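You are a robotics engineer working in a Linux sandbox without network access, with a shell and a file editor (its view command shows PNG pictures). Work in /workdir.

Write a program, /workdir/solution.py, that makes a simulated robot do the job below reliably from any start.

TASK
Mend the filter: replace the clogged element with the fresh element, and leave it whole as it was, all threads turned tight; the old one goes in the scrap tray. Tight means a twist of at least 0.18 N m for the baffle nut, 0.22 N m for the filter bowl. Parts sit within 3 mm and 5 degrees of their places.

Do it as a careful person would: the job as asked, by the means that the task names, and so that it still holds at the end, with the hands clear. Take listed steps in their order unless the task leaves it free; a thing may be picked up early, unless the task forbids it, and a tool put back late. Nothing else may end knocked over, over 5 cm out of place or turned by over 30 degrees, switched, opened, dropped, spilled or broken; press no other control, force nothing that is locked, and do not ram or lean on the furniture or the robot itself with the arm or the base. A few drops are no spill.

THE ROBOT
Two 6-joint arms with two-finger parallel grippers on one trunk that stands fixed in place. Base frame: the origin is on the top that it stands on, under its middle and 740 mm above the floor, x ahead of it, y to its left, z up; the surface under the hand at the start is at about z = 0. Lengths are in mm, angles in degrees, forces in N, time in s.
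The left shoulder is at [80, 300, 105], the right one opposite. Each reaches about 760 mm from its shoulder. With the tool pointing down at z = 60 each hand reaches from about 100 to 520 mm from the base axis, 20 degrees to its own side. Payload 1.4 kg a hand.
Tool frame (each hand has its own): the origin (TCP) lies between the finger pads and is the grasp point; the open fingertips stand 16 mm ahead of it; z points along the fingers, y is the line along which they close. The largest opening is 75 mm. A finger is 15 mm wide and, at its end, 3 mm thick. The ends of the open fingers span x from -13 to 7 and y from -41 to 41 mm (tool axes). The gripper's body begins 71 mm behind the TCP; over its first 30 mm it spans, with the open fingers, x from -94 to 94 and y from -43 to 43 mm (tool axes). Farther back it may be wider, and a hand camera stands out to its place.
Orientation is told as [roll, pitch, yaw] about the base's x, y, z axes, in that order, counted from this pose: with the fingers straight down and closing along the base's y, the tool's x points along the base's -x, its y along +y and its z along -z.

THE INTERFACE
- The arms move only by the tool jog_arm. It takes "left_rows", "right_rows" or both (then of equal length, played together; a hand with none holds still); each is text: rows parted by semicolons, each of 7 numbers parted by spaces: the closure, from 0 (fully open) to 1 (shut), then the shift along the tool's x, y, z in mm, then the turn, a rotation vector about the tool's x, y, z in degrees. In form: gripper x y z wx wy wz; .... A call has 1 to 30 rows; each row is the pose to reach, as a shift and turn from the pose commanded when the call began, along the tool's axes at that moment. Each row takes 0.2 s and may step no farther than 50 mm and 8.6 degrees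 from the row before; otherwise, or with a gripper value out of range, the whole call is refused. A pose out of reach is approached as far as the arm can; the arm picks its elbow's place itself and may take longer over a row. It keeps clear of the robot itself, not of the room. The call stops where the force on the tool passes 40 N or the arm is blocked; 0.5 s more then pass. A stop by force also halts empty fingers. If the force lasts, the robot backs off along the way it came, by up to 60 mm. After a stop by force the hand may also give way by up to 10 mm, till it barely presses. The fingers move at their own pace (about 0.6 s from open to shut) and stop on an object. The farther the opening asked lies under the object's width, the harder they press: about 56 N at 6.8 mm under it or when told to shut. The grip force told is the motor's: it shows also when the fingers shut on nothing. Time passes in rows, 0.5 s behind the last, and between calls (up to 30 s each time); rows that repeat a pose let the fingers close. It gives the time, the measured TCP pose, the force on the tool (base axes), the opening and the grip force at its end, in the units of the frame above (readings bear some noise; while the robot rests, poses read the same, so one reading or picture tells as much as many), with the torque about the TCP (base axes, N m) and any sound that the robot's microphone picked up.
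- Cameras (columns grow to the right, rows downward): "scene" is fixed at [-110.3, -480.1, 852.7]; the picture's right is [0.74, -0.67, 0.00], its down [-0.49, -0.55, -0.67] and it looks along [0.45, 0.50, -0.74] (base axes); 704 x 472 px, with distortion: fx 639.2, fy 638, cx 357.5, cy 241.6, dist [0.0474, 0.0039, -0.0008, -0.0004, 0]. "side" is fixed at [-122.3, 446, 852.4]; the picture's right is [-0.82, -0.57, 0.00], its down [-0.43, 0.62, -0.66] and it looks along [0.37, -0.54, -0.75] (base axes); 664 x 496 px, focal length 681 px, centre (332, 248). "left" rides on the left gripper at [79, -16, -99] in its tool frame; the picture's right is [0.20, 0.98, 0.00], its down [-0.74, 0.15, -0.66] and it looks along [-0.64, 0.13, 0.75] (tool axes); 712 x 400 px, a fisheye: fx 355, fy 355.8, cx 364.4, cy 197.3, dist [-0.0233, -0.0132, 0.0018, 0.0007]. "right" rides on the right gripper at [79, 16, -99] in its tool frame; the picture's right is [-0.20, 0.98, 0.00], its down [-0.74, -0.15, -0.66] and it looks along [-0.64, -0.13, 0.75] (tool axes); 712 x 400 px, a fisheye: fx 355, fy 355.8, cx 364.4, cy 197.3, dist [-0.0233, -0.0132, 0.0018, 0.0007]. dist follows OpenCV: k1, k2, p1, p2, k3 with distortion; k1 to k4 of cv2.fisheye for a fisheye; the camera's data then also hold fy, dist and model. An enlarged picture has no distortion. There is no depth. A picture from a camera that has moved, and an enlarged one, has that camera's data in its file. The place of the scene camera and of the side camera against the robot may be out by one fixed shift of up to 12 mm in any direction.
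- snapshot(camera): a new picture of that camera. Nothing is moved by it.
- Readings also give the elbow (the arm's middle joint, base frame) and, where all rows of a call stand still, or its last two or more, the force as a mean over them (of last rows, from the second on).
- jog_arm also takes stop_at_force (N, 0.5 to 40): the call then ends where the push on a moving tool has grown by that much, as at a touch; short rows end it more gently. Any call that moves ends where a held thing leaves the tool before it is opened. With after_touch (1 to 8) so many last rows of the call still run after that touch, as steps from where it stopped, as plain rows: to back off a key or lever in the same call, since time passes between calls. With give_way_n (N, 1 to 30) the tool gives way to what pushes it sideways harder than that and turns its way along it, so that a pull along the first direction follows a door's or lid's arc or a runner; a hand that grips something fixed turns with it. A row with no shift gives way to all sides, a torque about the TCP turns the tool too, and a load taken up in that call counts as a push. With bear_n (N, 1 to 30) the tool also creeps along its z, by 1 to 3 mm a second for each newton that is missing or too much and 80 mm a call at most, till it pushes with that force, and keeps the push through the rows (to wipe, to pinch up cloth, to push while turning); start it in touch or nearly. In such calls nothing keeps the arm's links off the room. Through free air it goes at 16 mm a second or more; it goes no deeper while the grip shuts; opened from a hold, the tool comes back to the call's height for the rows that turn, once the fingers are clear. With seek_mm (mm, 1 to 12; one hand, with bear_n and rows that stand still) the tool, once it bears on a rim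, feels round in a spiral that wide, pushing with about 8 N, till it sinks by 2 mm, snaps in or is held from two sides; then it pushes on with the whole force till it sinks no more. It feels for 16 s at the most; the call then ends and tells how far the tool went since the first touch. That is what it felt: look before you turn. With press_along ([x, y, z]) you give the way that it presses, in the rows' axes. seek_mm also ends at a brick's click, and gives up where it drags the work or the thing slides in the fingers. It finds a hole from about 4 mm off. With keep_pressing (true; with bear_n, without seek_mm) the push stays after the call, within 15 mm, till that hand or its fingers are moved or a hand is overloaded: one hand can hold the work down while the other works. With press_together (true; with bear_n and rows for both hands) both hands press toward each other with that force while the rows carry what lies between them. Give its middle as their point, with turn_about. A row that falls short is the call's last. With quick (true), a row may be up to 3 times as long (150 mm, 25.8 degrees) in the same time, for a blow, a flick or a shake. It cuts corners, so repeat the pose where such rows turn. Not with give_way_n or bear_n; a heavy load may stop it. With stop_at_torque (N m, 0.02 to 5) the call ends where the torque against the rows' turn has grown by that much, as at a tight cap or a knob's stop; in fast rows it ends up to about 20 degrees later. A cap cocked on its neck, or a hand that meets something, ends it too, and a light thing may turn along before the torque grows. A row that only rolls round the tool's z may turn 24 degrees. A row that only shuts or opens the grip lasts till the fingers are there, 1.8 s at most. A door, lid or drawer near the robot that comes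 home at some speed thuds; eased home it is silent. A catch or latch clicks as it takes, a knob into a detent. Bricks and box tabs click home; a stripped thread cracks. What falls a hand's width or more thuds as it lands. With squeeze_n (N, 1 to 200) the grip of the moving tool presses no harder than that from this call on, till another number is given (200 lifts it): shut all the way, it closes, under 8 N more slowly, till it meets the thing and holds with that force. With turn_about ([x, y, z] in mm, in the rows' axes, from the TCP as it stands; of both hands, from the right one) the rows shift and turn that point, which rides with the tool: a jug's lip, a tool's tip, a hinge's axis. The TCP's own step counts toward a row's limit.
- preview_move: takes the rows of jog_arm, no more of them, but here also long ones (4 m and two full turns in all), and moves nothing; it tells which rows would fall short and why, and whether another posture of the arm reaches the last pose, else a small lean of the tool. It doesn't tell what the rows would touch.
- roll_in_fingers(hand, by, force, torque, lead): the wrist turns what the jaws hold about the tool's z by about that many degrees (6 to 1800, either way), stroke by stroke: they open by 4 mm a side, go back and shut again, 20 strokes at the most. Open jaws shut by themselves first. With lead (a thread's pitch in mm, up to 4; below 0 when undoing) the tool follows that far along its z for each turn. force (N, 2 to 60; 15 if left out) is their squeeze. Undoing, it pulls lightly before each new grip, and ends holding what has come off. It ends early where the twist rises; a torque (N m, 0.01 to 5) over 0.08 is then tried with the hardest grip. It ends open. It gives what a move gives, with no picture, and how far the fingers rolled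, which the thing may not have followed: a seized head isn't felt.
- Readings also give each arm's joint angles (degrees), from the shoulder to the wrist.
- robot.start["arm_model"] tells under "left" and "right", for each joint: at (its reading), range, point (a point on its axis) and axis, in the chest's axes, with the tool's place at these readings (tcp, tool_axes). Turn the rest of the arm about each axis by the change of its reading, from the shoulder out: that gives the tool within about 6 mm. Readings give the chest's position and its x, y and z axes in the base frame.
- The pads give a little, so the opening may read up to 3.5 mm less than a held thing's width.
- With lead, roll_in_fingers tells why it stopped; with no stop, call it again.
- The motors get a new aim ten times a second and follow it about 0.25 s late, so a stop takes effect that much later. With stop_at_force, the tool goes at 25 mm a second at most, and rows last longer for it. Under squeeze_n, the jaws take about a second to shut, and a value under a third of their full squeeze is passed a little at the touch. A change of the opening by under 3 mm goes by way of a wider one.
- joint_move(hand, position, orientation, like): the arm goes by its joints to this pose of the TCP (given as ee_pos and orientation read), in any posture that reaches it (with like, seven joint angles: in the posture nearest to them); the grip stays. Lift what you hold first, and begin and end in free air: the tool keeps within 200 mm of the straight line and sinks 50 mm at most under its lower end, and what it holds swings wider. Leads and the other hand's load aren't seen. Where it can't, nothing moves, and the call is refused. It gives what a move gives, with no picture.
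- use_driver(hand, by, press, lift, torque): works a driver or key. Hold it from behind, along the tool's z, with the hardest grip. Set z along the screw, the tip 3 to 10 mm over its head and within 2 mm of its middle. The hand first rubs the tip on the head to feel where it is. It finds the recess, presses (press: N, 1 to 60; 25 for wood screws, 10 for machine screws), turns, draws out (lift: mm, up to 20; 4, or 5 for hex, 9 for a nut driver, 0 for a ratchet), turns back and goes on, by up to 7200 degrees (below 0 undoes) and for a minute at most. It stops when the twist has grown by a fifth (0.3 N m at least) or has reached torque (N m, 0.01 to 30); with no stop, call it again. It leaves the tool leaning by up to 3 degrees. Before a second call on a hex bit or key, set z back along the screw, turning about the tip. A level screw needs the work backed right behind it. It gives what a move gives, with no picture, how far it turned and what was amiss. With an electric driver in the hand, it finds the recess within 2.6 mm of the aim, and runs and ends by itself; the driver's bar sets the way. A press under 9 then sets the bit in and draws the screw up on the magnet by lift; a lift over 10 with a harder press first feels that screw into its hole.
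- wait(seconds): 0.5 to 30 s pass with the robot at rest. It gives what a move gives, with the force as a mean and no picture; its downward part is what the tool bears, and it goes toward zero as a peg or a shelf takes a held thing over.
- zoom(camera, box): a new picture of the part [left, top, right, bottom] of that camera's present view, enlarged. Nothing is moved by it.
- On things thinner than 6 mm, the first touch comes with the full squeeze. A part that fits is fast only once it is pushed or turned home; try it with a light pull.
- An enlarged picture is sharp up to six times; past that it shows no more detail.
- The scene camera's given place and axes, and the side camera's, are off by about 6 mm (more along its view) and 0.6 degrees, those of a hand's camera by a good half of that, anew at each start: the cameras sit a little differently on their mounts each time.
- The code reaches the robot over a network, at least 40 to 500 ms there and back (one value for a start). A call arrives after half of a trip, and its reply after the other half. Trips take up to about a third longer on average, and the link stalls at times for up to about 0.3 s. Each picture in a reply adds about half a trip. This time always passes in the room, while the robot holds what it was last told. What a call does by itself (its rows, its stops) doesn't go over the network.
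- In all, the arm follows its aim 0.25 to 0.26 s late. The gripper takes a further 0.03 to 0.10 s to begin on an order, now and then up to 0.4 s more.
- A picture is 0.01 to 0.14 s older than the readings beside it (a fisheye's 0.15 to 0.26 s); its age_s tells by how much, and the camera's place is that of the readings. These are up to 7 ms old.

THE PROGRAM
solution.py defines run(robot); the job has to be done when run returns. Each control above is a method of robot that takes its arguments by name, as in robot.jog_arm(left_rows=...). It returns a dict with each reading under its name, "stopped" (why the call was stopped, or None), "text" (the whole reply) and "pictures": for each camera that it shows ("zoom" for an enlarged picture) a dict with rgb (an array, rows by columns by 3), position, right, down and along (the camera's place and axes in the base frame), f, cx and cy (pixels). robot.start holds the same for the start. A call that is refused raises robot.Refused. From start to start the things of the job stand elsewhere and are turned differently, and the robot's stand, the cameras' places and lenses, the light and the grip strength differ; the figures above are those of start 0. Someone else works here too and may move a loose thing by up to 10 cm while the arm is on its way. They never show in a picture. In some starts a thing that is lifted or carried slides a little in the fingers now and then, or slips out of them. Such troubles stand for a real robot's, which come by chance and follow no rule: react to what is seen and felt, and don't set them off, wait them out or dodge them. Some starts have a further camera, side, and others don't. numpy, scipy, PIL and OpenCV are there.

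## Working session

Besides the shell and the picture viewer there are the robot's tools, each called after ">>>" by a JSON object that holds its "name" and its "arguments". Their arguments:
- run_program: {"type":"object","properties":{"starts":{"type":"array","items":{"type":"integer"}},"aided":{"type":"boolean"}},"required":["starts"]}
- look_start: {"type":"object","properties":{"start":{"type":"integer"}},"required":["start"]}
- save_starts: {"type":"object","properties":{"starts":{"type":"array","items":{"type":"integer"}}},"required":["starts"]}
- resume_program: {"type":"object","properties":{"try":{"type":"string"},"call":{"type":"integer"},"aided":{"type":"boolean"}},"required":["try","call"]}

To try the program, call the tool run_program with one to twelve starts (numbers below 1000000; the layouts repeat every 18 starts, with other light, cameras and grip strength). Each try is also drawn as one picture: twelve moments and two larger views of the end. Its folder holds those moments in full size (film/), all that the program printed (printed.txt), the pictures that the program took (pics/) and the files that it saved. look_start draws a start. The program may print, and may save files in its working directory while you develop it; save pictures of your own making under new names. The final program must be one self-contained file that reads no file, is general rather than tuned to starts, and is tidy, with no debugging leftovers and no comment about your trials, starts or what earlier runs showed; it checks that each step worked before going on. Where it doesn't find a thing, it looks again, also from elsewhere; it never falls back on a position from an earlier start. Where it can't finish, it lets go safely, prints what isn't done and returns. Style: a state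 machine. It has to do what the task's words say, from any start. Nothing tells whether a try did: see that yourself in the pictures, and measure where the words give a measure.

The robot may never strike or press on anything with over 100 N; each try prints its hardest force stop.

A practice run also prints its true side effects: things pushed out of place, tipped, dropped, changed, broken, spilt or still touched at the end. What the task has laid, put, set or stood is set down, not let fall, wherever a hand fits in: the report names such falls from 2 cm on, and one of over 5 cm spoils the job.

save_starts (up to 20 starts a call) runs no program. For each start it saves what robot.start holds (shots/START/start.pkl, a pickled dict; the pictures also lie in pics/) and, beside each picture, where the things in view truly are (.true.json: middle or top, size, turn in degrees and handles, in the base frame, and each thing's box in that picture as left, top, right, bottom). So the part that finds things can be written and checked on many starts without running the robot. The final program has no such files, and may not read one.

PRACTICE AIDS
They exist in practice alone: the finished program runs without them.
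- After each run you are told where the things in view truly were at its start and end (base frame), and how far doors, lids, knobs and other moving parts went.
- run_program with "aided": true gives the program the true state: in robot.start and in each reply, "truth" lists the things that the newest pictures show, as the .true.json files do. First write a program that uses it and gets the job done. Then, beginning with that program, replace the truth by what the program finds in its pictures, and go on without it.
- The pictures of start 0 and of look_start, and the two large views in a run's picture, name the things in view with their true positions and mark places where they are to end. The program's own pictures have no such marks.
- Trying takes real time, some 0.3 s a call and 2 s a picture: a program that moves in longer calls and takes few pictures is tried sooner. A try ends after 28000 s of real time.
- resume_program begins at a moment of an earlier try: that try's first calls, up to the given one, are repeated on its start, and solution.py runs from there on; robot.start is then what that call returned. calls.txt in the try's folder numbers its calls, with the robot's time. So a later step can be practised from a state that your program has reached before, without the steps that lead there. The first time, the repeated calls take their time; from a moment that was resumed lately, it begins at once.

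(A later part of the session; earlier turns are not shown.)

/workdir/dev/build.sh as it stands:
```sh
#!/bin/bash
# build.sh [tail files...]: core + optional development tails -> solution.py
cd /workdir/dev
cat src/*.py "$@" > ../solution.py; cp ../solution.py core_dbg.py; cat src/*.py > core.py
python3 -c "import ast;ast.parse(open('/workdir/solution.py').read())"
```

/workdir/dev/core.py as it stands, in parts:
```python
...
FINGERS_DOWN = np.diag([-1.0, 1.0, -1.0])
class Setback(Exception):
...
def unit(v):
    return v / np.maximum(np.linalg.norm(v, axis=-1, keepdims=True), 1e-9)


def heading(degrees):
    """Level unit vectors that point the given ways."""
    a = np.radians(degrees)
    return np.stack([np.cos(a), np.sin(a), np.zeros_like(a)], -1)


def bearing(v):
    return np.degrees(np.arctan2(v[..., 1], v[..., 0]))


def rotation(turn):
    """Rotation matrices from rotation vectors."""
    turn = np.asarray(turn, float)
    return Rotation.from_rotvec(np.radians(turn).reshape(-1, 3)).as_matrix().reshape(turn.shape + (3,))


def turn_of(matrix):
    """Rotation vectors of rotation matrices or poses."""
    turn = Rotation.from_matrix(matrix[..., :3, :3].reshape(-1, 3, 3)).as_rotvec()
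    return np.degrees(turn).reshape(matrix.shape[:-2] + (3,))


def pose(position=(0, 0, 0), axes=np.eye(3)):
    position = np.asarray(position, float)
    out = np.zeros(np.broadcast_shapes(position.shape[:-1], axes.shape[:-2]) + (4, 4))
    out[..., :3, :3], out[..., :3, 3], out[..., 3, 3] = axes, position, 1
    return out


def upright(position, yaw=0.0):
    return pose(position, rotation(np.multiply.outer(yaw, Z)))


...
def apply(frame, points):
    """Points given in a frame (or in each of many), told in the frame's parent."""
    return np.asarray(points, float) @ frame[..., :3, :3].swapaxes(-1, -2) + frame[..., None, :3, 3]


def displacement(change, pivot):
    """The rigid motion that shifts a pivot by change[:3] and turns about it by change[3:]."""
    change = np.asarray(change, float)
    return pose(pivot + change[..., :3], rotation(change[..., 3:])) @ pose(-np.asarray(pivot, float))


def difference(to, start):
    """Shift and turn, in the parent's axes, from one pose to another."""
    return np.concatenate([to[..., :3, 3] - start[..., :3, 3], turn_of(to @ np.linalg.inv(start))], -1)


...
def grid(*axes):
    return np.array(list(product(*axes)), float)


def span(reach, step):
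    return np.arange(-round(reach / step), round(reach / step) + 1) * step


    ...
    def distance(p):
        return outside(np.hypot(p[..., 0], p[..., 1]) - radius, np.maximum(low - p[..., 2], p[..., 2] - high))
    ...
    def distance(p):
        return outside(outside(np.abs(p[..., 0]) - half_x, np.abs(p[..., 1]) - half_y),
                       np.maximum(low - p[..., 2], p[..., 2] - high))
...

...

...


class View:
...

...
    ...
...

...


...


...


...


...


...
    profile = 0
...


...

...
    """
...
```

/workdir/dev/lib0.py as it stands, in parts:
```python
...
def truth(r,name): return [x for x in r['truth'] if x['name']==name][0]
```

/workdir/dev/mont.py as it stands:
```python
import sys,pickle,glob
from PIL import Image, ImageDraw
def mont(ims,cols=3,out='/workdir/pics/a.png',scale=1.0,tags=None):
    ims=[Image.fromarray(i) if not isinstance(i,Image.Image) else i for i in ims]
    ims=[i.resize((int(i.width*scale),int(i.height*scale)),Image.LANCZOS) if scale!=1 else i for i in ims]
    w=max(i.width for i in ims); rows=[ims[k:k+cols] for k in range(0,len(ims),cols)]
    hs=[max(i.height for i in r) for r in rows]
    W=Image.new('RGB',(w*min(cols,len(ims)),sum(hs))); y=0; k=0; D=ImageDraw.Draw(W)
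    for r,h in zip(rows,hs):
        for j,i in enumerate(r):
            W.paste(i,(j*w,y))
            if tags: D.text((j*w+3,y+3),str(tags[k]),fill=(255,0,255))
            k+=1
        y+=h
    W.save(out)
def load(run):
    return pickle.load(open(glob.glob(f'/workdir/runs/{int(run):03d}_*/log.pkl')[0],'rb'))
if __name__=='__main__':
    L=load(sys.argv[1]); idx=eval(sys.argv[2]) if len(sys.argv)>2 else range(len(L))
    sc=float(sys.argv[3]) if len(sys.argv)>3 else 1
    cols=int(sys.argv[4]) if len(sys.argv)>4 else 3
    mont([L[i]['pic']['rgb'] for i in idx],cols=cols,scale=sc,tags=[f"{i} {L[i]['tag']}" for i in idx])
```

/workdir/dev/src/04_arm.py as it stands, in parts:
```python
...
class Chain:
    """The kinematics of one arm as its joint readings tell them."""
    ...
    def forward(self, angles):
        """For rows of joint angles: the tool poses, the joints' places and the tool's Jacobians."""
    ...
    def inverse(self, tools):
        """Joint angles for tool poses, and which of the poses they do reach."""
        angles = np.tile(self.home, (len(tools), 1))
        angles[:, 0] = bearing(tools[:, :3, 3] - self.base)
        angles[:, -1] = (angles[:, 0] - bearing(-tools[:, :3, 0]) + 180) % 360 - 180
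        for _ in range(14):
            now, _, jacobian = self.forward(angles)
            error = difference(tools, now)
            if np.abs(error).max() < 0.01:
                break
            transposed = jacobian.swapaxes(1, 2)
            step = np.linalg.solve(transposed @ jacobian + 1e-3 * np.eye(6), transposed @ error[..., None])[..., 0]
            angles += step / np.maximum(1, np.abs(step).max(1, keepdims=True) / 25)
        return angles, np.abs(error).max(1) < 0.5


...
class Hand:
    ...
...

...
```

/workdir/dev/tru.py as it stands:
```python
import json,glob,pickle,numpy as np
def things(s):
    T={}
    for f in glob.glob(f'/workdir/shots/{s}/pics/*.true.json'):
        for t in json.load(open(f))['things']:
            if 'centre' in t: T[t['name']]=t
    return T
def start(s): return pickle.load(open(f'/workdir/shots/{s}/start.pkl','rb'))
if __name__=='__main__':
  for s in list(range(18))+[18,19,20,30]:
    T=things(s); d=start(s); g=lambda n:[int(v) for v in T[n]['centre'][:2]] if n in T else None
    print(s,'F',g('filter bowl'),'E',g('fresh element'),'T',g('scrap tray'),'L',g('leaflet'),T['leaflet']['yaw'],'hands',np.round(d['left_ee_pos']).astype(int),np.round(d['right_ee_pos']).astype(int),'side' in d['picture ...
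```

```bash
cd /workdir/dev; ls src
cd src; cat > 02_vision.py <<'E'
# ---------------------------------------------------------------- pictures

DARK, BRIGHT, PALE, BLUE, BRASS, RED = range(6)
TABLE_COLOUR = np.array([180.0, 160.0, 126.0])

Fit = namedtuple("Fit", "frame change spread quality count")


def camera_frame(picture):
    axes = np.array([picture["right"], picture["down"], picture["along"]], float).T
    return pose(picture["position"], Rotation.from_matrix(axes).as_matrix())


def colour_gain(picture):
    """The gains that give the table, the commonest warm surface in view, its usual colour."""
    pixels = cv2.blur(picture["rgb"], (5, 5))[::4, ::4].reshape(-1, 3).astype(float)
    pixels = pixels[(pixels.min(1) > 45) & (pixels.max(1) < 250)]
    tint = np.log(pixels[:, [0, 2]] / pixels[:, [1]]) - np.log(TABLE_COLOUR[[0, 2]] / TABLE_COLOUR[1])
    centre = np.zeros(2)
    for width in (0.12, 0.08, 0.05, 0.05):
        weight = np.exp(-0.5 * ((tint - centre) ** 2).sum(1) / width ** 2) + 1e-12
        centre = weight @ tint / weight.sum()
    return TABLE_COLOUR / (weight @ pixels / weight.sum())


class View:
    """A picture with the place and lens of its camera, split into one layer for each kind of surface."""

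    def __init__(self, picture, frame, gain):
        self.frame, self.eye = frame, frame[:3, 3]
        self.size = np.array(picture["rgb"].shape[1::-1])
        self.focal = np.array([picture["f"], picture.get("fy", picture["f"])], float)
        self.centre = np.array([picture["cx"], picture["cy"]], float)
        self.fisheye = picture.get("model") == "fisheye"
        self.distortion = np.array(picture.get("dist", np.zeros(5)), float)
        rgb = cv2.GaussianBlur((picture["rgb"] * gain).astype(np.float32), (0, 0), 0.8)
        red, green, blue = rgb.transpose(2, 0, 1)
        level = rgb.mean(2)
        light = np.sqrt(level / 255)
        warmth = (red - blue) / (level + 25)
        self.layers = np.stack([-light, light,
                                -np.clip(warmth, 0.03, 0.3) - np.clip(0.55 - light, 0, 0.3),
                                0.6 * np.clip(-warmth, 0.1, 0.7),
                                np.clip(red - blue, 10, 60) / 150,
                                0.4 * np.clip((red - green) / (level + 25), 0.25, 0.9)])

    def project(self, points):
        local = (points - self.eye) @ self.frame[:3, :3]
        k = self.distortion
        if self.fisheye:
            off_axis = np.maximum(np.hypot(local[..., 0], local[..., 1]), 1e-9)
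            angle = np.arctan2(off_axis, local[..., 2])
            bent = np.where(angle < 1.3, angle * np.polyval([*k[::-1], 1], angle ** 2), angle)
            flat = local[..., :2] * (bent / off_axis)[..., None]
        else:
            flat = local[..., :2] / np.maximum(local[..., 2:], 1e-3)
            squared = np.minimum((flat ** 2).sum(-1, keepdims=True), 1.0)
            flat = flat * (1 + squared * (k[0] + squared * k[1]))
        return flat * self.focal + self.centre

    def on_level(self, pixels, height):
        """Where the rays through pixels meet a level plane."""
        lens = np.array([[self.focal[0], 0, self.centre[0]], [0, self.focal[1], self.centre[1]], [0, 0, 1]])
        undistort = cv2.fisheye.undistortPoints if self.fisheye else cv2.undistortPoints
        flat = undistort(np.asarray(pixels, float).reshape(-1, 1, 2), lens, self.distortion)[:, 0]
        rays = np.c_[flat, np.ones(len(flat))] @ self.frame[:3, :3].T
        return self.eye + rays * (height - self.eye[2]) / np.minimum(rays[:, 2:], -1e-3)

    def shows(self, pixels):
        inside = ((pixels > 3) & (pixels < self.size - 4)).all(-1)
        return inside & (np.linalg.norm(pixels - self.centre, axis=-1) < 335) if self.fisheye else inside

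    def pixels_per_mm(self, point):
        return self.focal[0] / np.linalg.norm(point - self.eye)


# An edge sample is a row of ten numbers: its point, its direction, the way out of the surface
# that it bounds, and the layer in which that surface is brighter than what lies outside it.

def edge_samples(points, along, outward, layer):
    shape = np.shape(points)
    return np.c_[points, np.broadcast_to(along, shape), np.broadcast_to(outward, shape), np.full(shape[0], layer)]


def line(start, end, outward, layer, step=3.0):
    start, end = np.array(start, float), np.array(end, float)
    count = max(2, int(np.linalg.norm(end - start) / step))
    return edge_samples(start + np.outer(np.arange(count) + 0.5, end - start) / count, unit(end - start), outward, layer)


def circle(radius, height, layer, facing=0.0):
    count = max(12, int(2.5 * radius))
    outward = heading(np.arange(count) * 360 / count)
    return edge_samples(radius * outward + height * Z, np.cross(Z, outward), outward + facing * Z, layer)


def flanks(radius, low, high, layer, eye):
    """The two straight sides of a cylinder as seen from a point."""
    aside = np.degrees(np.arccos(min(radius / max(np.hypot(*eye[:2]), 1e-6), 1)))
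    return np.concatenate([line(radius * out + low * Z, radius * out + high * Z, out, layer, 2.5)
                           for out in heading(bearing(eye) + np.array([aside, -aside]))])


def end_rim(radius, height, facing, layer, eye):
    """The half of a cylinder's end that belongs to its outline as seen from a point."""
    rim = circle(radius, height, layer, facing)
    near = ((eye - rim[:, :3])[:, :2] * rim[:, :2]).sum(1) > 0
    return rim[near != ((eye[2] - height) * facing > 0)]


def moved_edges(frame, edges):
    axes = frame[:3, :3].T
    return np.c_[apply(frame, edges[:, :3]), edges[:, 3:6] @ axes, edges[:, 6:9] @ axes, edges[:, 9]]


def unhidden(edges, eye, distance):
    """The edge samples that no solid, given by its signed distance function, hides from the eye."""
    steps = np.r_[3:40:2.0, 40:200:4.0]
    rays = edges[:, None, :3] + unit(eye - edges[:, :3])[:, None] * steps[:, None]
    return edges[(distance(rays) > -0.7).all(1)]


def edges_in_picture(view, edges, motion=np.eye(4)):
    """The pixels of edge samples, and the outward normals there, after each of some motions."""
    pixels, along, outward = (view.project(apply(motion, edges[:, :3] + 0.2 * way))
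                              for way in (0, edges[:, 3:6], edges[:, 6:9]))
    normals = unit(along - pixels)[..., ::-1] * [1, -1]
    return pixels, normals * np.sign((normals * (outward - pixels)).sum(-1, keepdims=True))


def best_trial(view, edges, trials, pivot, step):
    """The trial displacement under which the edge samples meet the most contrast, and that contrast."""
    blur = max(1.0, 0.6 * step * view.pixels_per_mm(edges[:, :3].mean(0)))
    used, layer = np.unique(edges[:, 9].astype(int), return_inverse=True)
    layers = np.stack([cv2.GaussianBlur(view.layers[i], (0, 0), blur) for i in used])
    pixels, normals = edges_in_picture(view, edges, displacement(trials, pivot))
    sides = [np.clip(np.rint(pixels + way * 1.3 * blur * normals), 0, view.size - 1).astype(int) for way in (-1, 1)]
    inner, outer = (layers[layer, side[..., 1], side[..., 0]] for side in sides)
    contrast = (np.clip(inner - outer, -0.1, 0.1) * view.shows(pixels)).mean(1)
    return trials[contrast.argmax()], contrast.max()


def nearest_steps(view, layer, pixels, normals, reach):
    """How far along each normal the picture steps down, and by how much."""
    offsets = np.arange(-np.ceil(reach) - 1.5, np.ceil(reach) + 1.6, 0.5)
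    profile = 0
    for aside in (-1, 0, 1):
        spots = (pixels + aside * normals[:, ::-1] * [-1, 1])[:, None] + normals[:, None] * offsets[:, None]
        where = [np.broadcast_to(layer[:, None], spots.shape[:2]), spots[..., 1], spots[..., 0]]
        profile = profile + map_coordinates(view.layers, where, order=1, mode="nearest") / 3
    drop, offsets = profile[:, :-4] - profile[:, 4:], offsets[2:-2]
    peak = np.clip((drop * np.exp(-0.5 * (offsets / (1.2 * reach)) ** 2)).argmax(1), 1, len(offsets) - 2)
    before, at, after = (drop[np.arange(len(drop)), peak + i] for i in (-1, 0, 1))
    between = np.clip(0.5 * (before - after) / np.minimum(before - 2 * at + after, -1e-6), -1, 1)
    return offsets[peak] + 0.5 * between, at


def fit_edges(view, edges_at, frame, spread, pivot, guess=np.zeros(6)):
    """Displace a thing until its edges lie on those of the picture.

    edges_at(frame) gives the edges to be seen of the thing in a pose; spread is the covariance
    that its displacement about the pivot is thought to have. The result's quality is the share
    of the edge samples that were met.
    """
    change, belief = np.array(guess, float), np.linalg.inv(spread)
    nudges = np.r_[np.zeros((1, 6)), 0.01 * np.eye(6)]
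    for reach_mm in (3.0, 2.0, 1.2, 0.8, 0.8):
        motion = displacement(change, pivot)
        edges = edges_at(motion @ frame)
        edges = edges[view.shows(view.project(edges[:, :3]))]
        if len(edges) < 10:
            return Fit(frame, change, spread, 0.0, 0)
        scale = view.pixels_per_mm(edges[:, :3].mean(0))
        reach = max(2.0, reach_mm * scale)
        pixels, normals = edges_in_picture(view, edges)
        offsets, strength = nearest_steps(view, edges[:, 9].astype(int), pixels, normals, reach)
        targets = pixels + normals * offsets[:, None]
        points = apply(np.linalg.inv(motion), edges[:, :3])
        noise = max(0.7, reach / 3.5)
        for _ in range(4):
            misses = ((view.project(apply(displacement(change + nudges, pivot), points)) - targets) * normals).sum(-1)
            slopes = (misses[1:] - misses[0]).T / 0.01
            weights = np.clip(strength / 0.05, 0, 1) / (1 + (misses[0] / noise) ** 2) ** 2 / noise ** 2
            information = slopes.T @ (slopes * weights[:, None]) + belief
            change = change - np.linalg.solve(information, slopes.T @ (weights * misses[0]) + belief @ change)
    met = (np.abs(misses[0]) < max(1.0, 0.55 * scale)) & (strength > 0.02)
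    return Fit(displacement(change, pivot) @ frame, change, np.linalg.inv(information), met.mean(), int(met.sum()))


def spread_of(*deviations):
    return np.diag(np.square(deviations))


E
cat >> 04_arm.py <<'E'
FULL_OPENING = 75.0
FINGERTIP = 16.0
WRIST = 3
ERROR_SPREAD = spread_of(*[2.5] * 6, 15, 15, 6, *[0.7] * 3, *[0.2] * 3)
PLAY = slice(9, 15)


def finger_thickness(z):
    return 3 + 0.29 * (14 - z)


def finger_back(z):
    return -5 - 0.85 * (FINGERTIP - z)


def finger_distance(points, opening):
    """Roughly the signed distance of points, in tool axes, from the two wedge-shaped fingers."""
    x, y, z = points[..., 0], np.abs(points[..., 1]) - opening / 2, points[..., 2]
    return np.maximum.reduce([x - 7, z - FINGERTIP, 0.76 * (finger_back(z) - x), -y, y - finger_thickness(z)])


def finger_edges(opening):
    edges = []
    for side in (1, -1):
        def at(x, out, z):
            return [x, side * (opening / 2 + out), z]
        edges += [line(at(-7.6, 0.1, 13), at(-35.7, 1.2, -20), Z - X, DARK, 1.5),
                  line(at(7, 3.1, 13), at(7, 7.2, -10), side * Y, DARK, 1.0),
                  line(at(7, 9.4, -16), at(7, 17.7, -36), side * Y, DARK, 1.5),
                  line(at(6.5, 0.5, 16), at(6.5, 1.7, 16), Z, DARK, 0.3),
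                  line(at(5, 0, 15.4), at(-3, 0, 15.4), Z, DARK, 1.0)]
    return np.concatenate(edges)


def hand_points(opening):
    """Points, in tool axes, all over the fingers, the gripper's body and its camera."""
    points = [(x, side * (opening / 2 + out), z)
              for z in (16, 6, -6, -20, -36, -54, -71) for side in (1, -1) for out in (0, finger_thickness(z))
              for x in np.linspace(7, finger_back(z), 2 + int((16 - z) / 25))]
    return np.r_[points, grid(np.linspace(-94, 6, 6), span(43, 21.5), [-71]),
                 grid([30, 52, 74, 96], span(43, 21.5), [-76]), grid([-96, 102], span(43, 43), [-100, -130])]


class Hand:
    """One arm with its gripper and camera, moved in true poses.

    Its errors are an offset for each joint, a shift of its base, and some play that changes as
    it moves. They are kept in a Kalman filter, which is fed with pictures of the air filter.
    """

    def __init__(self, robot, side):
        start = robot.start
        self.robot, self.side = robot, side
        self.chain = Chain(start["arm_model"][side], pose(start["chest position"], np.array(start["chest axes"]).T))
        self.errors, self.spread = np.zeros(15), ERROR_SPREAD.copy()
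        self.angles = self.chain.home
        self.closure = 0.0
        self.read(start)
        self.mount = np.linalg.inv(self.reading) @ camera_frame(start["pictures"][side])
        self.gain = colour_gain(start["pictures"][side])
        self.lens = View(start["pictures"][side], np.eye(4), self.gain)

    def read(self, reply):
        axes = Rotation.from_euler("xyz", reply[self.side + "_orientation"], degrees=True).as_matrix()
        self.reading = pose(reply[self.side + "_ee_pos"], axes @ FINGERS_DOWN)
        self.opening = reply[self.side + "_gripper_width"]
        self.twist = reply[self.side + "_moment"][2]
        angles = self.chain.inverse(self.reading[None])[0][0]
        kept = np.exp(-np.linalg.norm(angles - self.angles) / 40)
        self.errors[PLAY] *= kept
        self.spread[PLAY] *= kept
        self.spread[:, PLAY] *= kept
        self.spread[PLAY, PLAY] += (1 - kept ** 2) * ERROR_SPREAD[PLAY, PLAY]
        self.angles = angles
        self.locate()

    def locate(self):
        tools, joints, jacobians = self.chain.forward(self.angles[None] + self.errors[:6])
        self.tool = pose(tools[0, :3, 3] + self.errors[6:9] + self.errors[9:12],
                         rotation(self.errors[12:]) @ tools[0, :3, :3])
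        self.joints = joints[0] + self.errors[6:9]
        self.sensitivity = np.c_[jacobians[0], np.eye(6)[:, :3], np.eye(6)]

    def tool_spread(self):
        return self.sensitivity @ self.spread @ self.sensitivity.T

    def learn(self, fit):
        """Take in a fit in which a fixed thing seemed displaced about the TCP: in truth the tool is."""
        before = self.tool_spread()
        gain = self.spread @ self.sensitivity.T @ np.linalg.inv(before)
        seen = np.linalg.inv(displacement(fit.change, self.tool[:3, 3])) @ self.tool
        self.spread -= gain @ (before - fit.spread) @ gain.T
        for _ in range(2):
            self.errors += gain @ difference(seen, self.tool)
            self.locate()

    def solve(self, tools):
        """The joint readings at which the tool truly has these poses, and which of them it can reach."""
        plain = pose(tools[:, :3, 3] - self.errors[6:9] - self.errors[9:12],
                     rotation(-self.errors[12:]) @ tools[:, :3, :3])
        angles, reached = self.chain.inverse(plain)
        angles = angles - self.errors[:6]
        margin = np.minimum(angles - self.chain.limits[:, 0], self.chain.limits[:, 1] - angles)
        return angles, reached & (margin > [5, 5, 20, 2.5, 5, 5]).all(1)

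    def follow(self, tools, hold=1, **options):
        """Move through true poses, one in each row; gives why the arm stopped, or None."""
        readings = self.chain.forward(self.solve(tools)[0])[0]
        for first in range(0, len(readings), 21):
            steps = np.linalg.inv(self.reading) @ readings[first:first + 21]
            rows = np.c_[steps[:, :3, 3], turn_of(steps)]
            stopped = self.jog(np.r_[rows, np.tile(rows[-1], (hold, 1))], **options)
            if stopped:
                return stopped
        return None

    def jog(self, rows, **options):
        text = "; ".join(" ".join(f"{value:.3f}" for value in (self.closure, *row)) for row in rows)
        reply = self.robot.jog_arm(**{self.side + "_rows": text}, **options)
        self.read(reply)
        return reply["stopped"]

    def go(self, goal, step=20.0, **options):
        """Move straight to a true pose."""
        return self.follow(between(self.tool, goal, step), **options)

    def settle(self, goal, tolerance=0.8):
        """Make up for the joints' friction, which leaves the tool short of its goal."""
        for _ in range(3):
            miss = difference(goal, self.tool)
            if np.linalg.norm(miss[:3]) < tolerance and np.linalg.norm(miss[3:5]) < tolerance:
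                return
            self.go(goal)

    def open(self, width):
        self.closure = 1 - min(width / FULL_OPENING, 1)
        self.jog(np.zeros((1, 6)))

    def close(self, squeeze):
        self.closure = 1.0
        self.jog(np.zeros((1, 6)), squeeze_n=squeeze)

    def snapshot(self):
        picture = self.robot.snapshot(camera=self.side)["pictures"][self.side]
        return View(picture, self.tool @ self.mount, self.gain)

    def zoom(self, points):
        """An enlarged view of some points, or the whole view where they are spread too widely."""
        pixels = self.lens.project(apply(np.linalg.inv(self.tool @ self.mount), points))
        low, high = np.maximum(pixels.min(0) - 8, 0), np.minimum(pixels.max(0) + 8, self.lens.size)
        if (high - low).min() < 20 or (high - low).max() > 400:
            return self.snapshot()
        picture = self.robot.zoom(camera=self.side, box=[int(v) for v in (*low, *high)])["pictures"]["zoom"]
        return View(picture, self.tool @ self.mount, self.gain)


def between(start, goal, step):
    """Poses along the straight way between two, near enough to each other for one row each."""
    yaws = bearing(-np.array([start, goal])[:, :3, 0])
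    leans = turn_of(rotation(np.outer(-yaws, Z)) @ np.array([start, goal])[:, :3, :3] @ FINGERS_DOWN)
    turn = np.hypot(yaws[1] - yaws[0], np.linalg.norm(leans[1] - leans[0]))
    count = int(np.ceil(max(np.linalg.norm(goal[:3, 3] - start[:3, 3]) / step, turn / 7, 1e-3)))
    share = (np.arange(count)[:, None] + 1) / count
    axes = rotation((yaws[0] + share * (yaws[1] - yaws[0])) * Z) @ rotation(leans[0] + share * (leans[1] - leans[0]))
    return pose(start[:3, 3] + share * (goal[:3, 3] - start[:3, 3]), axes @ FINGERS_DOWN)


def tool_pose(position, yaw, tilt=0.0):
    """The tool with its camera looking toward yaw and its fingers leaning that way by tilt."""
    return upright(position, yaw) @ pose(axes=rotation(-tilt * Y) @ FINGERS_DOWN)


E
cd ..; cat > dbg.py <<'E'
# ---- development only
import pickle, time
np.set_printoptions(suppress=True, precision=1, linewidth=200)
def say(*a):
    with open('log.txt','a') as f: print(*a,file=f)
class Spy:
    """records pictures and the truth"""
    def __init__(s,robot):
        s.robot=robot; s.start=robot.start; s.Refused=robot.Refused; s.last=robot.start; s.shots=[]; s.n=0; s.truth={}; s.note(robot.start); s.context=lambda:{}
    def note(s,r):
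        for t in r.get('truth',[]):
            if 'centre' in t: s.truth[t['name']]=t
    def __getattr__(s,name):
        def call(**kw):
            r=getattr(s.robot,name)(**kw); s.n+=1; s.note(r)
            if 'right_ee_pos' in r: s.last=r
            if name in('snapshot','zoom'):
                p=dict(r['pictures']['zoom' if name=='zoom' else kw['camera']]); p['png']=cv2.imencode('.png',p.pop('rgb'))[1]
                s.shots.append(dict(n=s.n,cam=kw['camera'],pic=p,read={k:v for k,v in s.last.items() if k not in('pictures','truth','text','arm_model')},truth=dict(s.truth),**s.context()))
            elif r.get('stopped'): say('  !',s.n,r['stopped'][:90])
            return r
        return call
    def save(s): pickle.dump(dict(start={k:v for k,v in s.start.items() if k!='pictures'},shots=s.shots),open('log.pkl','wb'))
E
cat > x1.py <<'E'
def run(robot):
    robot=Spy(robot)
    try:
        H=[Hand(robot,s) for s in('right','left')]
        robot.context=lambda:dict(tools={h.side:h.tool for h in H},mounts={h.side:h.mount for h in H})
        for h,s in zip(H,(1,-1)):
            az=bearing(h.tool[:3,3]-h.chain.base)
            h.go(tool_pose(h.chain.base+195*heading(az)+160*Z,az),30)
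        for h,s in zip(H,(1,-1)):
            for yaw in (15,60,100):
                h.go(tool_pose(h.chain.base+190*heading(s*5)+160*Z,s*yaw),30); h.snapshot()
            say(h.side,h.angles,h.tool[:3,3])
            h.go(tool_pose(h.chain.base+190*heading(-s*10)+160*Z,0),30)
            h.go(tool_pose(h.chain.base+190*heading(-s*45)+160*Z,-s*45),30); h.snapshot()
        robot.snapshot(camera='scene'); robot.snapshot(camera='side')
    finally: robot.save()
E
./build.sh dbg.py x1.py
```

```text
01_geometry.py
04_arm.py
```

>>> {"name": "run_program", "arguments": {"starts": [2,4,8,11,12,16], "aided": true}}

```text
start 2: the program ran to its end; ended at 33 s after 22 calls; force stops 0; side effects: filter scrap was pushed out of place; picture: runs/023_start2/film.png
truly, at the start (base frame, mm): fresh element middle [59.0, -68.0, 20.0], turned 98.0 degrees; baffle nut middle [180.0, -10.0, 99.0], turned -90.0 degrees; filter bowl middle [180.0, -10.0, 99.0], turned -90.0 degrees; clogged element middle [180.0, -10.0, 70.0], turned -90.0 degrees; scrap tray top [190.0, 210.0, 4.0], turned -90.0 degrees; scrap tray middle [190.0, 210.0, 13.0], turned -90.0 degrees; leaflet middle [391.0, 44.0, 133.0], turned -85.0 degrees
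truly, at the end (base frame, mm): fresh element middle [59.0, -68.0, 20.0], turned 98.0 degrees; baffle nut middle [180.0, -10.0, 99.0], turned -90.0 degrees; filter bowl middle [180.0, -10.0, 99.0], turned -90.0 degrees; clogged element middle [180.0, -10.0, 70.0], turned -90.0 degrees; scrap tray top [92.0, 183.0, 4.0], turned -73.0 degrees; scrap tray middle [92.0, 183.0, 13.0], turned -73.0 degrees; leaflet middle [334.0, 64.0, 133.0], turned -60.0 degrees

start 4: the program ran to its end; ended at 28 s after 22 calls; force stops 0; side effects: none; picture: runs/023_start4/film.png
truly, at the start (base frame, mm): fresh element middle [274.0, -221.0, 20.0], turned 144.0 degrees; baffle nut middle [230.0, -110.0, 99.0], turned -90.0 degrees; filter bowl middle [230.0, -110.0, 99.0], turned -90.0 degrees; clogged element middle [230.0, -110.0, 70.0], turned -90.0 degrees; scrap tray top [240.0, 110.0, 4.0], turned -90.0 degrees; leaflet middle [510.0, -205.0, 133.0], turned -104.0 degrees; scrap tray middle [240.0, 110.0, 13.0], turned -90.0 degrees
truly, at the end (base frame, mm): fresh element middle [274.0, -221.0, 20.0], turned 144.0 degrees; baffle nut middle [230.0, -110.0, 99.0], turned -90.0 degrees; filter bowl middle [230.0, -110.0, 99.0], turned -90.0 degrees; clogged element middle [230.0, -110.0, 70.0], turned -90.0 degrees; scrap tray top [240.0, 110.0, 4.0], turned -90.0 degrees; scrap tray middle [240.0, 110.0, 13.0], turned -90.0 degrees; leaflet middle [510.0, -205.0, 133.0], turned -104.0 degrees

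start 8: the program ran to its end; ended at 35 s after 22 calls; force stops 0; side effects: none; picture: runs/023_start8/film.png
truly, at the start (base frame, mm): fresh element middle [224.0, -116.0, 20.0], turned 2.0 degrees; baffle nut middle [280.0, -10.0, 99.0], turned -90.0 degrees; filter bowl middle [280.0, -10.0, 99.0], turned -90.0 degrees; clogged element middle [280.0, -10.0, 70.0], turned -90.0 degrees; scrap tray top [290.0, 210.0, 4.0], turned -90.0 degrees; scrap tray middle [290.0, 210.0, 13.0], turned -90.0 degrees; leaflet middle [529.0, 96.0, 133.0], turned -72.0 degrees
truly, at the end (base frame, mm): fresh element middle [224.0, -116.0, 20.0], turned 2.0 degrees; baffle nut middle [280.0, -10.0, 99.0], turned -90.0 degrees; filter bowl middle [280.0, -10.0, 99.0], turned -90.0 degrees; clogged element middle [280.0, -10.0, 70.0], turned -90.0 degrees; scrap tray top [290.0, 210.0, 4.0], turned -90.0 degrees; scrap tray middle [290.0, 210.0, 13.0], turned -90.0 degrees

start 11: the program ran to its end; ended at 35 s after 22 calls; force stops 0; side effects: none; picture: runs/023_start11/film.png
truly, at the start (base frame, mm): fresh element middle [146.0, -235.0, 20.0], turned -163.0 degrees; baffle nut middle [180.0, -60.0, 99.0], turned -90.0 degrees; filter bowl middle [180.0, -60.0, 99.0], turned -90.0 degrees; clogged element middle [180.0, -60.0, 70.0], turned -90.0 degrees; scrap tray top [190.0, 160.0, 4.0], turned -90.0 degrees; leaflet middle [455.0, -118.0, 133.0], turned -85.0 degrees; scrap tray middle [190.0, 160.0, 13.0], turned -90.0 degrees
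truly, at the end (base frame, mm): fresh element middle [146.0, -235.0, 20.0], turned -163.0 degrees; baffle nut middle [180.0, -60.0, 99.0], turned -90.0 degrees; filter bowl middle [180.0, -60.0, 99.0], turned -90.0 degrees; clogged element middle [180.0, -60.0, 70.0], turned -90.0 degrees; scrap tray top [190.0, 160.0, 4.0], turned -90.0 degrees; scrap tray middle [190.0, 160.0, 13.0], turned -90.0 degrees; leaflet middle [455.0, -118.0, 133.0], turned -85.0 degrees

start 12: the program ran to its end; ended at 32 s after 22 calls; force stops 0; side effects: none; picture: runs/023_start12/film.png
truly, at the start (base frame, mm): fresh element middle [168.0, -110.0, 20.0], turned 66.0 degrees; baffle nut middle [230.0, 40.0, 99.0], turned -90.0 degrees; filter bowl middle [230.0, 40.0, 99.0], turned -90.0 degrees; clogged element middle [230.0, 40.0, 70.0], turned -90.0 degrees; scrap tray top [240.0, 260.0, 4.0], turned -90.0 degrees; scrap tray middle [240.0, 260.0, 13.0], turned -90.0 degrees; leaflet middle [492.0, -83.0, 133.0], turned -84.0 degrees
truly, at the end (base frame, mm): fresh element middle [168.0, -110.0, 20.0], turned 66.0 degrees; baffle nut middle [230.0, 40.0, 99.0], turned -90.0 degrees; filter bowl middle [230.0, 40.0, 99.0], turned -90.0 degrees; clogged element middle [230.0, 40.0, 70.0], turned -90.0 degrees; scrap tray top [240.0, 260.0, 4.0], turned -90.0 degrees; scrap tray middle [240.0, 260.0, 13.0], turned -90.0 degrees

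start 16: the program ran to its end; ended at 34 s after 22 calls; force stops 0; side effects: none; picture: runs/023_start16/film.png
truly, at the start (base frame, mm): fresh element middle [397.0, -87.0, 20.0], turned -129.0 degrees; baffle nut middle [280.0, -110.0, 99.0], turned -90.0 degrees; filter bowl middle [280.0, -110.0, 99.0], turned -90.0 degrees; clogged element middle [280.0, -110.0, 70.0], turned -90.0 degrees; scrap tray top [290.0, 110.0, 4.0], turned -90.0 degrees; scrap tray middle [290.0, 110.0, 13.0], turned -90.0 degrees; leaflet middle [591.0, -10.0, 133.0], turned -107.0 degrees
truly, at the end (base frame, mm): fresh element middle [397.0, -87.0, 20.0], turned -129.0 degrees; baffle nut middle [280.0, -110.0, 99.0], turned -90.0 degrees; filter bowl middle [280.0, -110.0, 99.0], turned -90.0 degrees; clogged element middle [280.0, -110.0, 70.0], turned -90.0 degrees; scrap tray top [290.0, 110.0, 4.0], turned -90.0 degrees; scrap tray middle [290.0, 110.0, 13.0], turned -90.0 degrees
```

View /workdir/runs/023_start2/film.png

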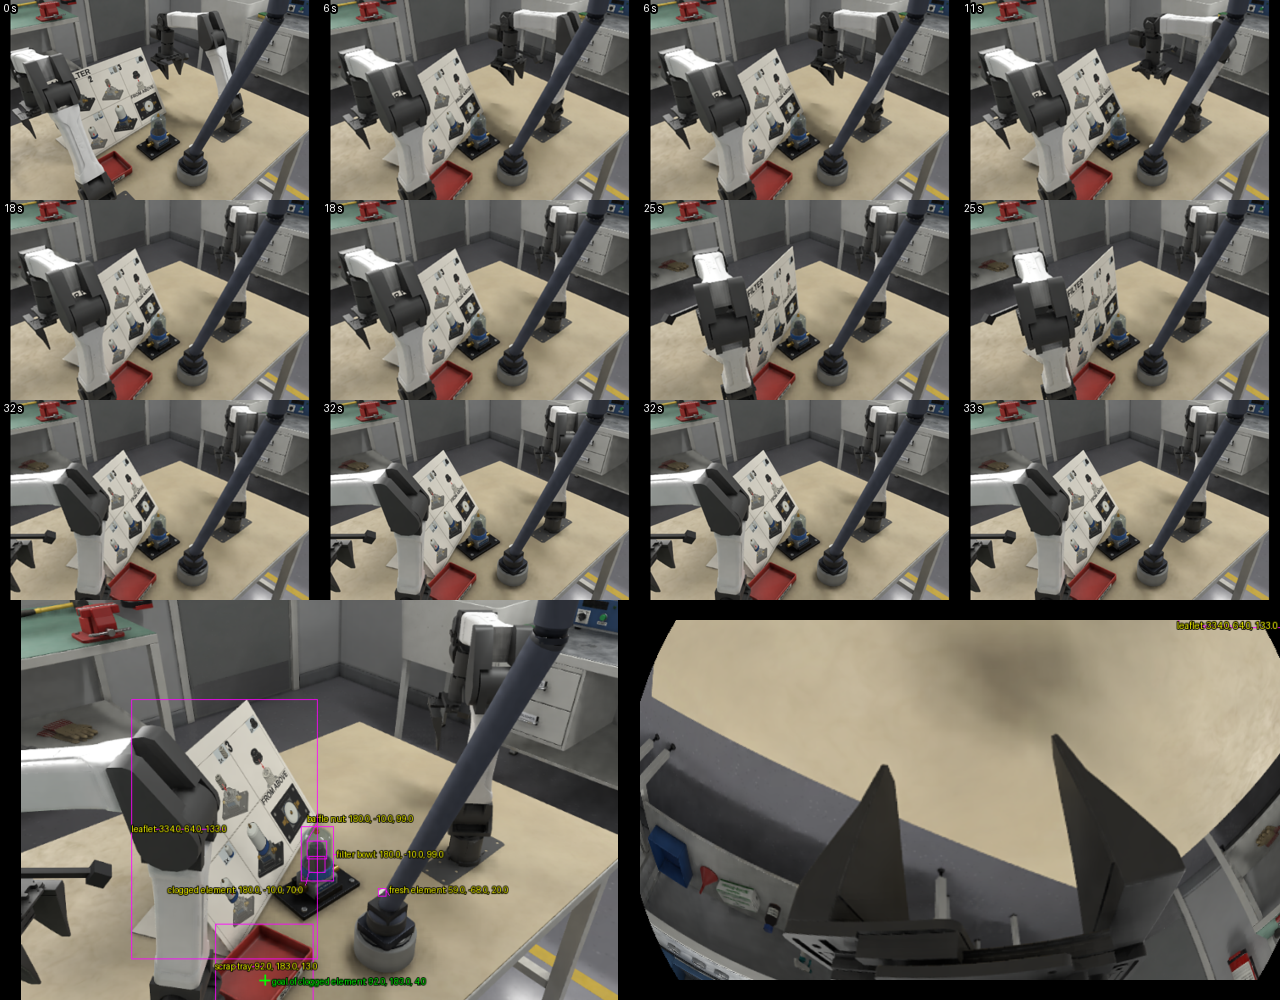

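```bash
cd /workdir/dev; cat ../runs/023_start2/log.txt ../runs/023_start4/log.txt; cat ../runs/023_start2/calls.txt | head -12; ls ../runs
```

```text
right [ 18.3 -17.  110.7  85.9  90.3 -81.4] [ 250.9 -283.5  161.2]
left [ 18.4 -17.  110.7  86.7  89.9 278.3] [247.8 283.3 161.4]
right [ 18.2 -17.2 111.   85.9  90.  -81.9] [ 249.9 -283.4  160.5]
left [ 17.7 -16.6 110.6  86.2  90.  277.9] [250.7 284.9 160.6]
1 2.1 s jog_arm
2 4.2 s jog_arm
3 5.8 s jog_arm
4 6.0 s snapshot
5 8.4 s jog_arm
6 8.7 s snapshot
7 10.9 s jog_arm
8 11.1 s snapshot
9 15.2 s jog_arm
10 17.5 s jog_arm
11 17.8 s snapshot
12 19.5 s jog_arm
002_start3
003_start3
004_start1
004_start11
004_start13
004_start2
004_start6
004_start8
005_start1
005_start11
005_start3
006_start3
007_start1
008_start1
009_start1
009_start10
010_start1
011_start1
012_start1
013_start1
014_start1
015_start1
016_start1
017_start1
018_start1
019_start1
020_start1
021_start1
023_start11
023_start12
023_start16
023_start2
023_start4
023_start8
```

```bash
cd /workdir/dev
python3 - <<'E'
s=open('src/04_arm.py').read()
s=s.replace("""        angles[:, 0] = bearing(tools[:, :3, 3] - self.base)
        angles[:, -1] = (angles[:, 0] - bearing(-tools[:, :3, 0]) + 180) % 360 - 180
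""","""        swing = bearing(tools[:, :3, 3] - self.base)
        angles[:, 0] = swing * np.sign(self.axes[0, 2])
        angles[:, -1] = ((bearing(-tools[:, :3, 0]) - swing + 180) % 360 - 180) * np.sign(self.axes[-1, 2])
""")
open('src/04_arm.py','w').write(s)
E
./build.sh; cat > off.py <<'E'
import sys,glob,pickle,time
from core import *
from tru import things,start
from mont import mont
np.set_printoptions(suppress=True,precision=1,linewidth=200)
def load(run,s='*'):
    d=pickle.load(open(glob.glob(f'/workdir/runs/{int(run):03d}_start{s}/log.pkl')[0],'rb'))
    for x in d['shots']: x['pic']['rgb']=cv2.imdecode(x['pic']['png'],1)
    return d
def view_of(x,gain=None):
    p=x['pic']; c=x['cam']
    fr=x['tools'][c]@x['mounts'][c] if c in('left','right') else camera_frame(p)
    return View(p,fr,colour_gain(p) if gain is None else gain)
def overlay(rgb,view,pts,col=(255,0,255),up=1):
    im=np.ascontiguousarray(cv2.resize(rgb,None,fx=up,fy=up,interpolation=cv2.INTER_CUBIC))
    for p in view.project(np.asarray(pts)[:,:3]):
        if np.abs(p).max()<5000: cv2.circle(im,tuple(np.round(((p+.5)*up-.5)*16).astype(int)),20,col,-1,cv2.LINE_AA,4)
    return im
E
python3 - <<'E'
from off import *
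ims=[]
for s,idx in ((11,(0,1,2,5)),(16,(0,1,2,5)),(12,(1,2,5,6))):
    d=load(23,s)
    for i in idx:
        p=d['shots'][i]['pic']; g=colour_gain(p); print(s,i,g.round(2).tolist())
        ims.append(np.clip(p['rgb']*g,0,255).astype(np.uint8))
mont(ims,cols=4,scale=0.55)
E
```

```text
11 0 [1.1, 1.07, 1.05]
11 1 [1.13, 1.11, 1.1]
11 2 [1.2, 1.17, 1.17]
11 5 [0.9, 0.92, 0.9]
16 0 [1.12, 1.05, 0.98]
16 1 [1.1, 1.04, 0.96]
16 2 [1.22, 1.15, 1.07]
16 5 [1.0, 0.98, 0.9]
12 1 [1.09, 0.99, 0.87]
12 2 [1.13, 1.03, 0.91]
12 5 [0.94, 0.87, 0.76]
12 6 [1.01, 0.94, 0.81]
```

View /workdir/pics/a.png

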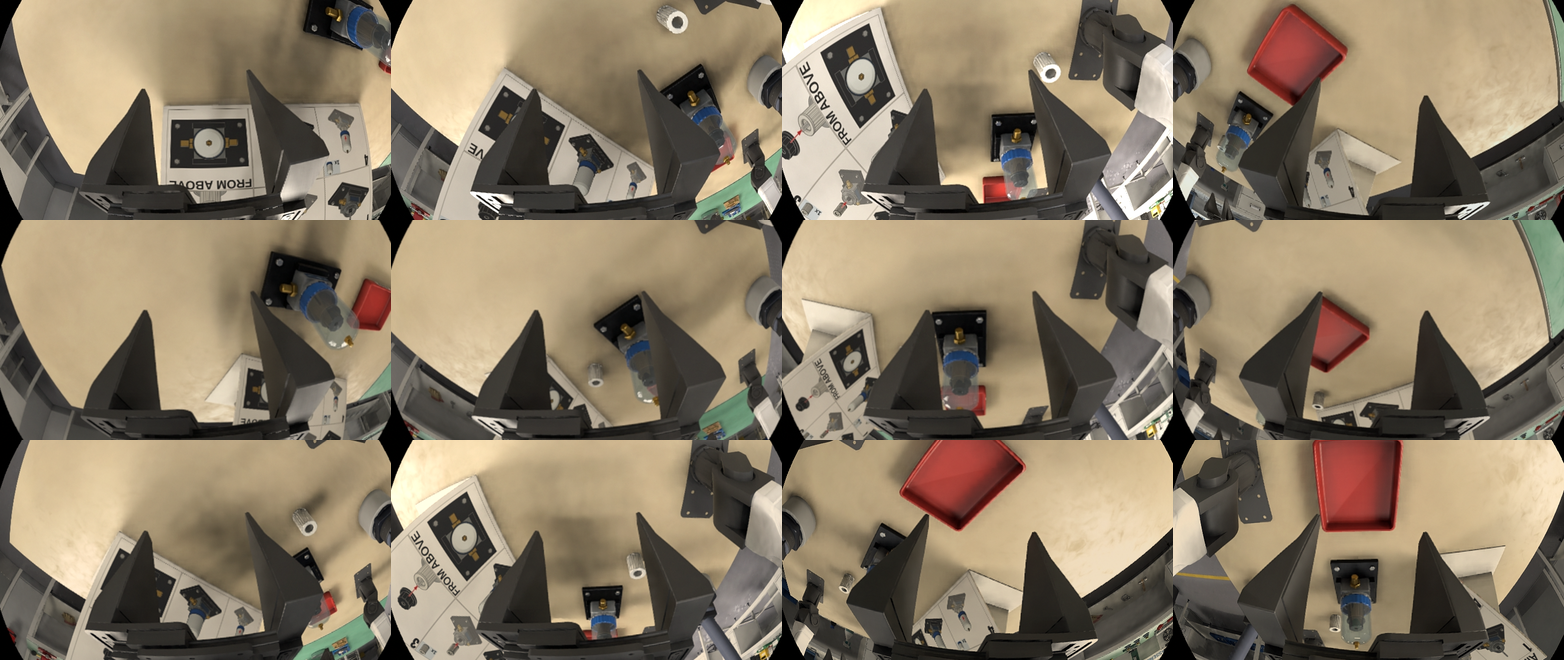

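```bash
cd /workdir/dev; python3 - <<'E'
from off import *
ims=[]
for s,cam in ((12,'scene'),(8,'scene'),(2,'side'),(16,'side')):
    d=start(s); T=things(s); p=d['pictures'][cam]; v=View(p,camera_frame(p),colour_gain(p))
    L=T['leaflet']; F=upright([*L['centre'][:2],0],L['yaw']+90)
    c=np.array([[-96,-210,0],[-96,210,0],[43,210,265],[43,-210,265],[-96,-210,0],[96,-210,0],[96,210,0],[-96,210,0]])
    pts=apply(F,np.concatenate([np.linspace(a,b,30) for a,b in zip(c,c[1:])]))
    t=T['scrap tray']; F=upright([*t['centre'][:2],0],t['yaw']+90); c=np.array([[-55,-70,25],[55,-70,25],[55,70,25],[-55,70,25],[-55,-70,25]])
    pts=np.r_[pts,apply(F,np.concatenate([np.linspace(a,b,10) for a,b in zip(c,c[1:])])),[[*T['filter bowl']['centre'][:2],147]],np.linspace([0,0,0],[0,0,600],25)]
    ims.append(overlay(p['rgb'],v,pts))
mont(ims,cols=2)
E
```

```text
(no output)
```

View /workdir/pics/a.png

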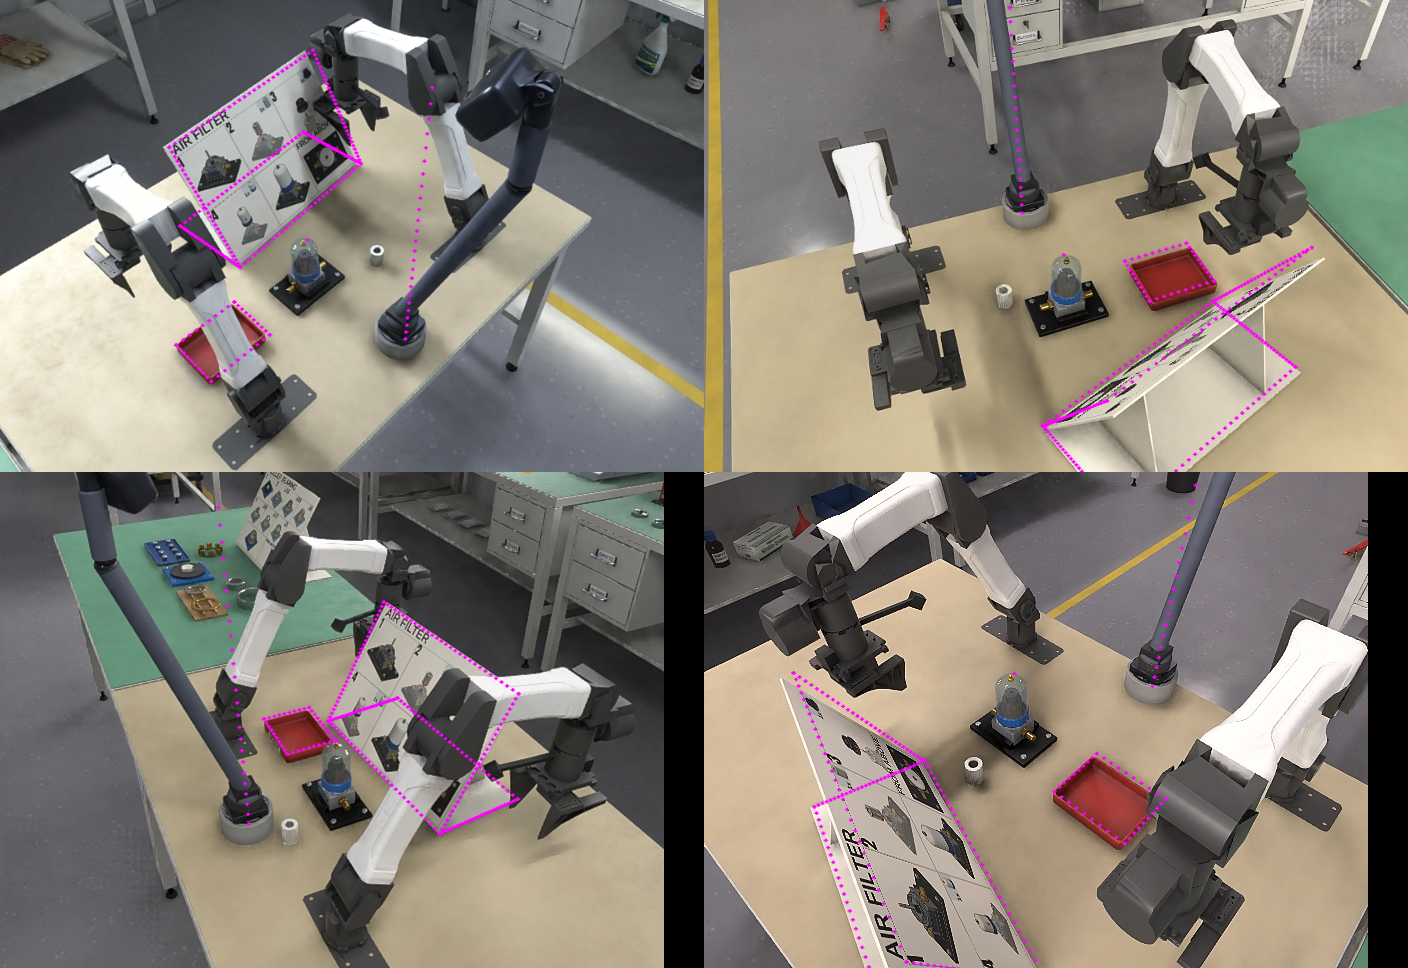

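```bash
cd /workdir/dev; python3 - <<'E'
from off import *
ims=[]
for s,i in ((16,1),(16,5),(16,8),(16,9),(11,1),(11,2),(12,1),(12,5),(4,0),(4,2),(8,1),(2,9)):
    d=load(23,s); x=d['shots'][i]; v=view_of(x); E=np.array(things(s)['fresh element']['centre']); u=v.project(E); k=int(50*v.pixels_per_mm(E))
    def crop(a): return cv2.resize(cv2.getRectSubPix(a,(2*k,2*k),tuple(map(float,u))),(125,125),interpolation=cv2.INTER_CUBIC)
    rgb=np.clip(x['pic']['rgb']*colour_gain(x['pic']),0,255).astype(np.uint8)
    f=cv2.GaussianBlur(rgb.astype(np.float32),(0,0),.8); w=(f[...,0]-f[...,2])/(f.mean(2)+25)
    g=lambda a:np.dstack([np.clip(a*255,0,255).astype(np.uint8)]*3)
    ims.append(np.vstack([crop(rgb),crop(g((v.layers[PALE]+.5)*2)),crop(g(1-w*2)),crop(g(np.sqrt(f[...,2]/255)))]))
mont(ims,cols=12)
E
```

```text
(no output)
```

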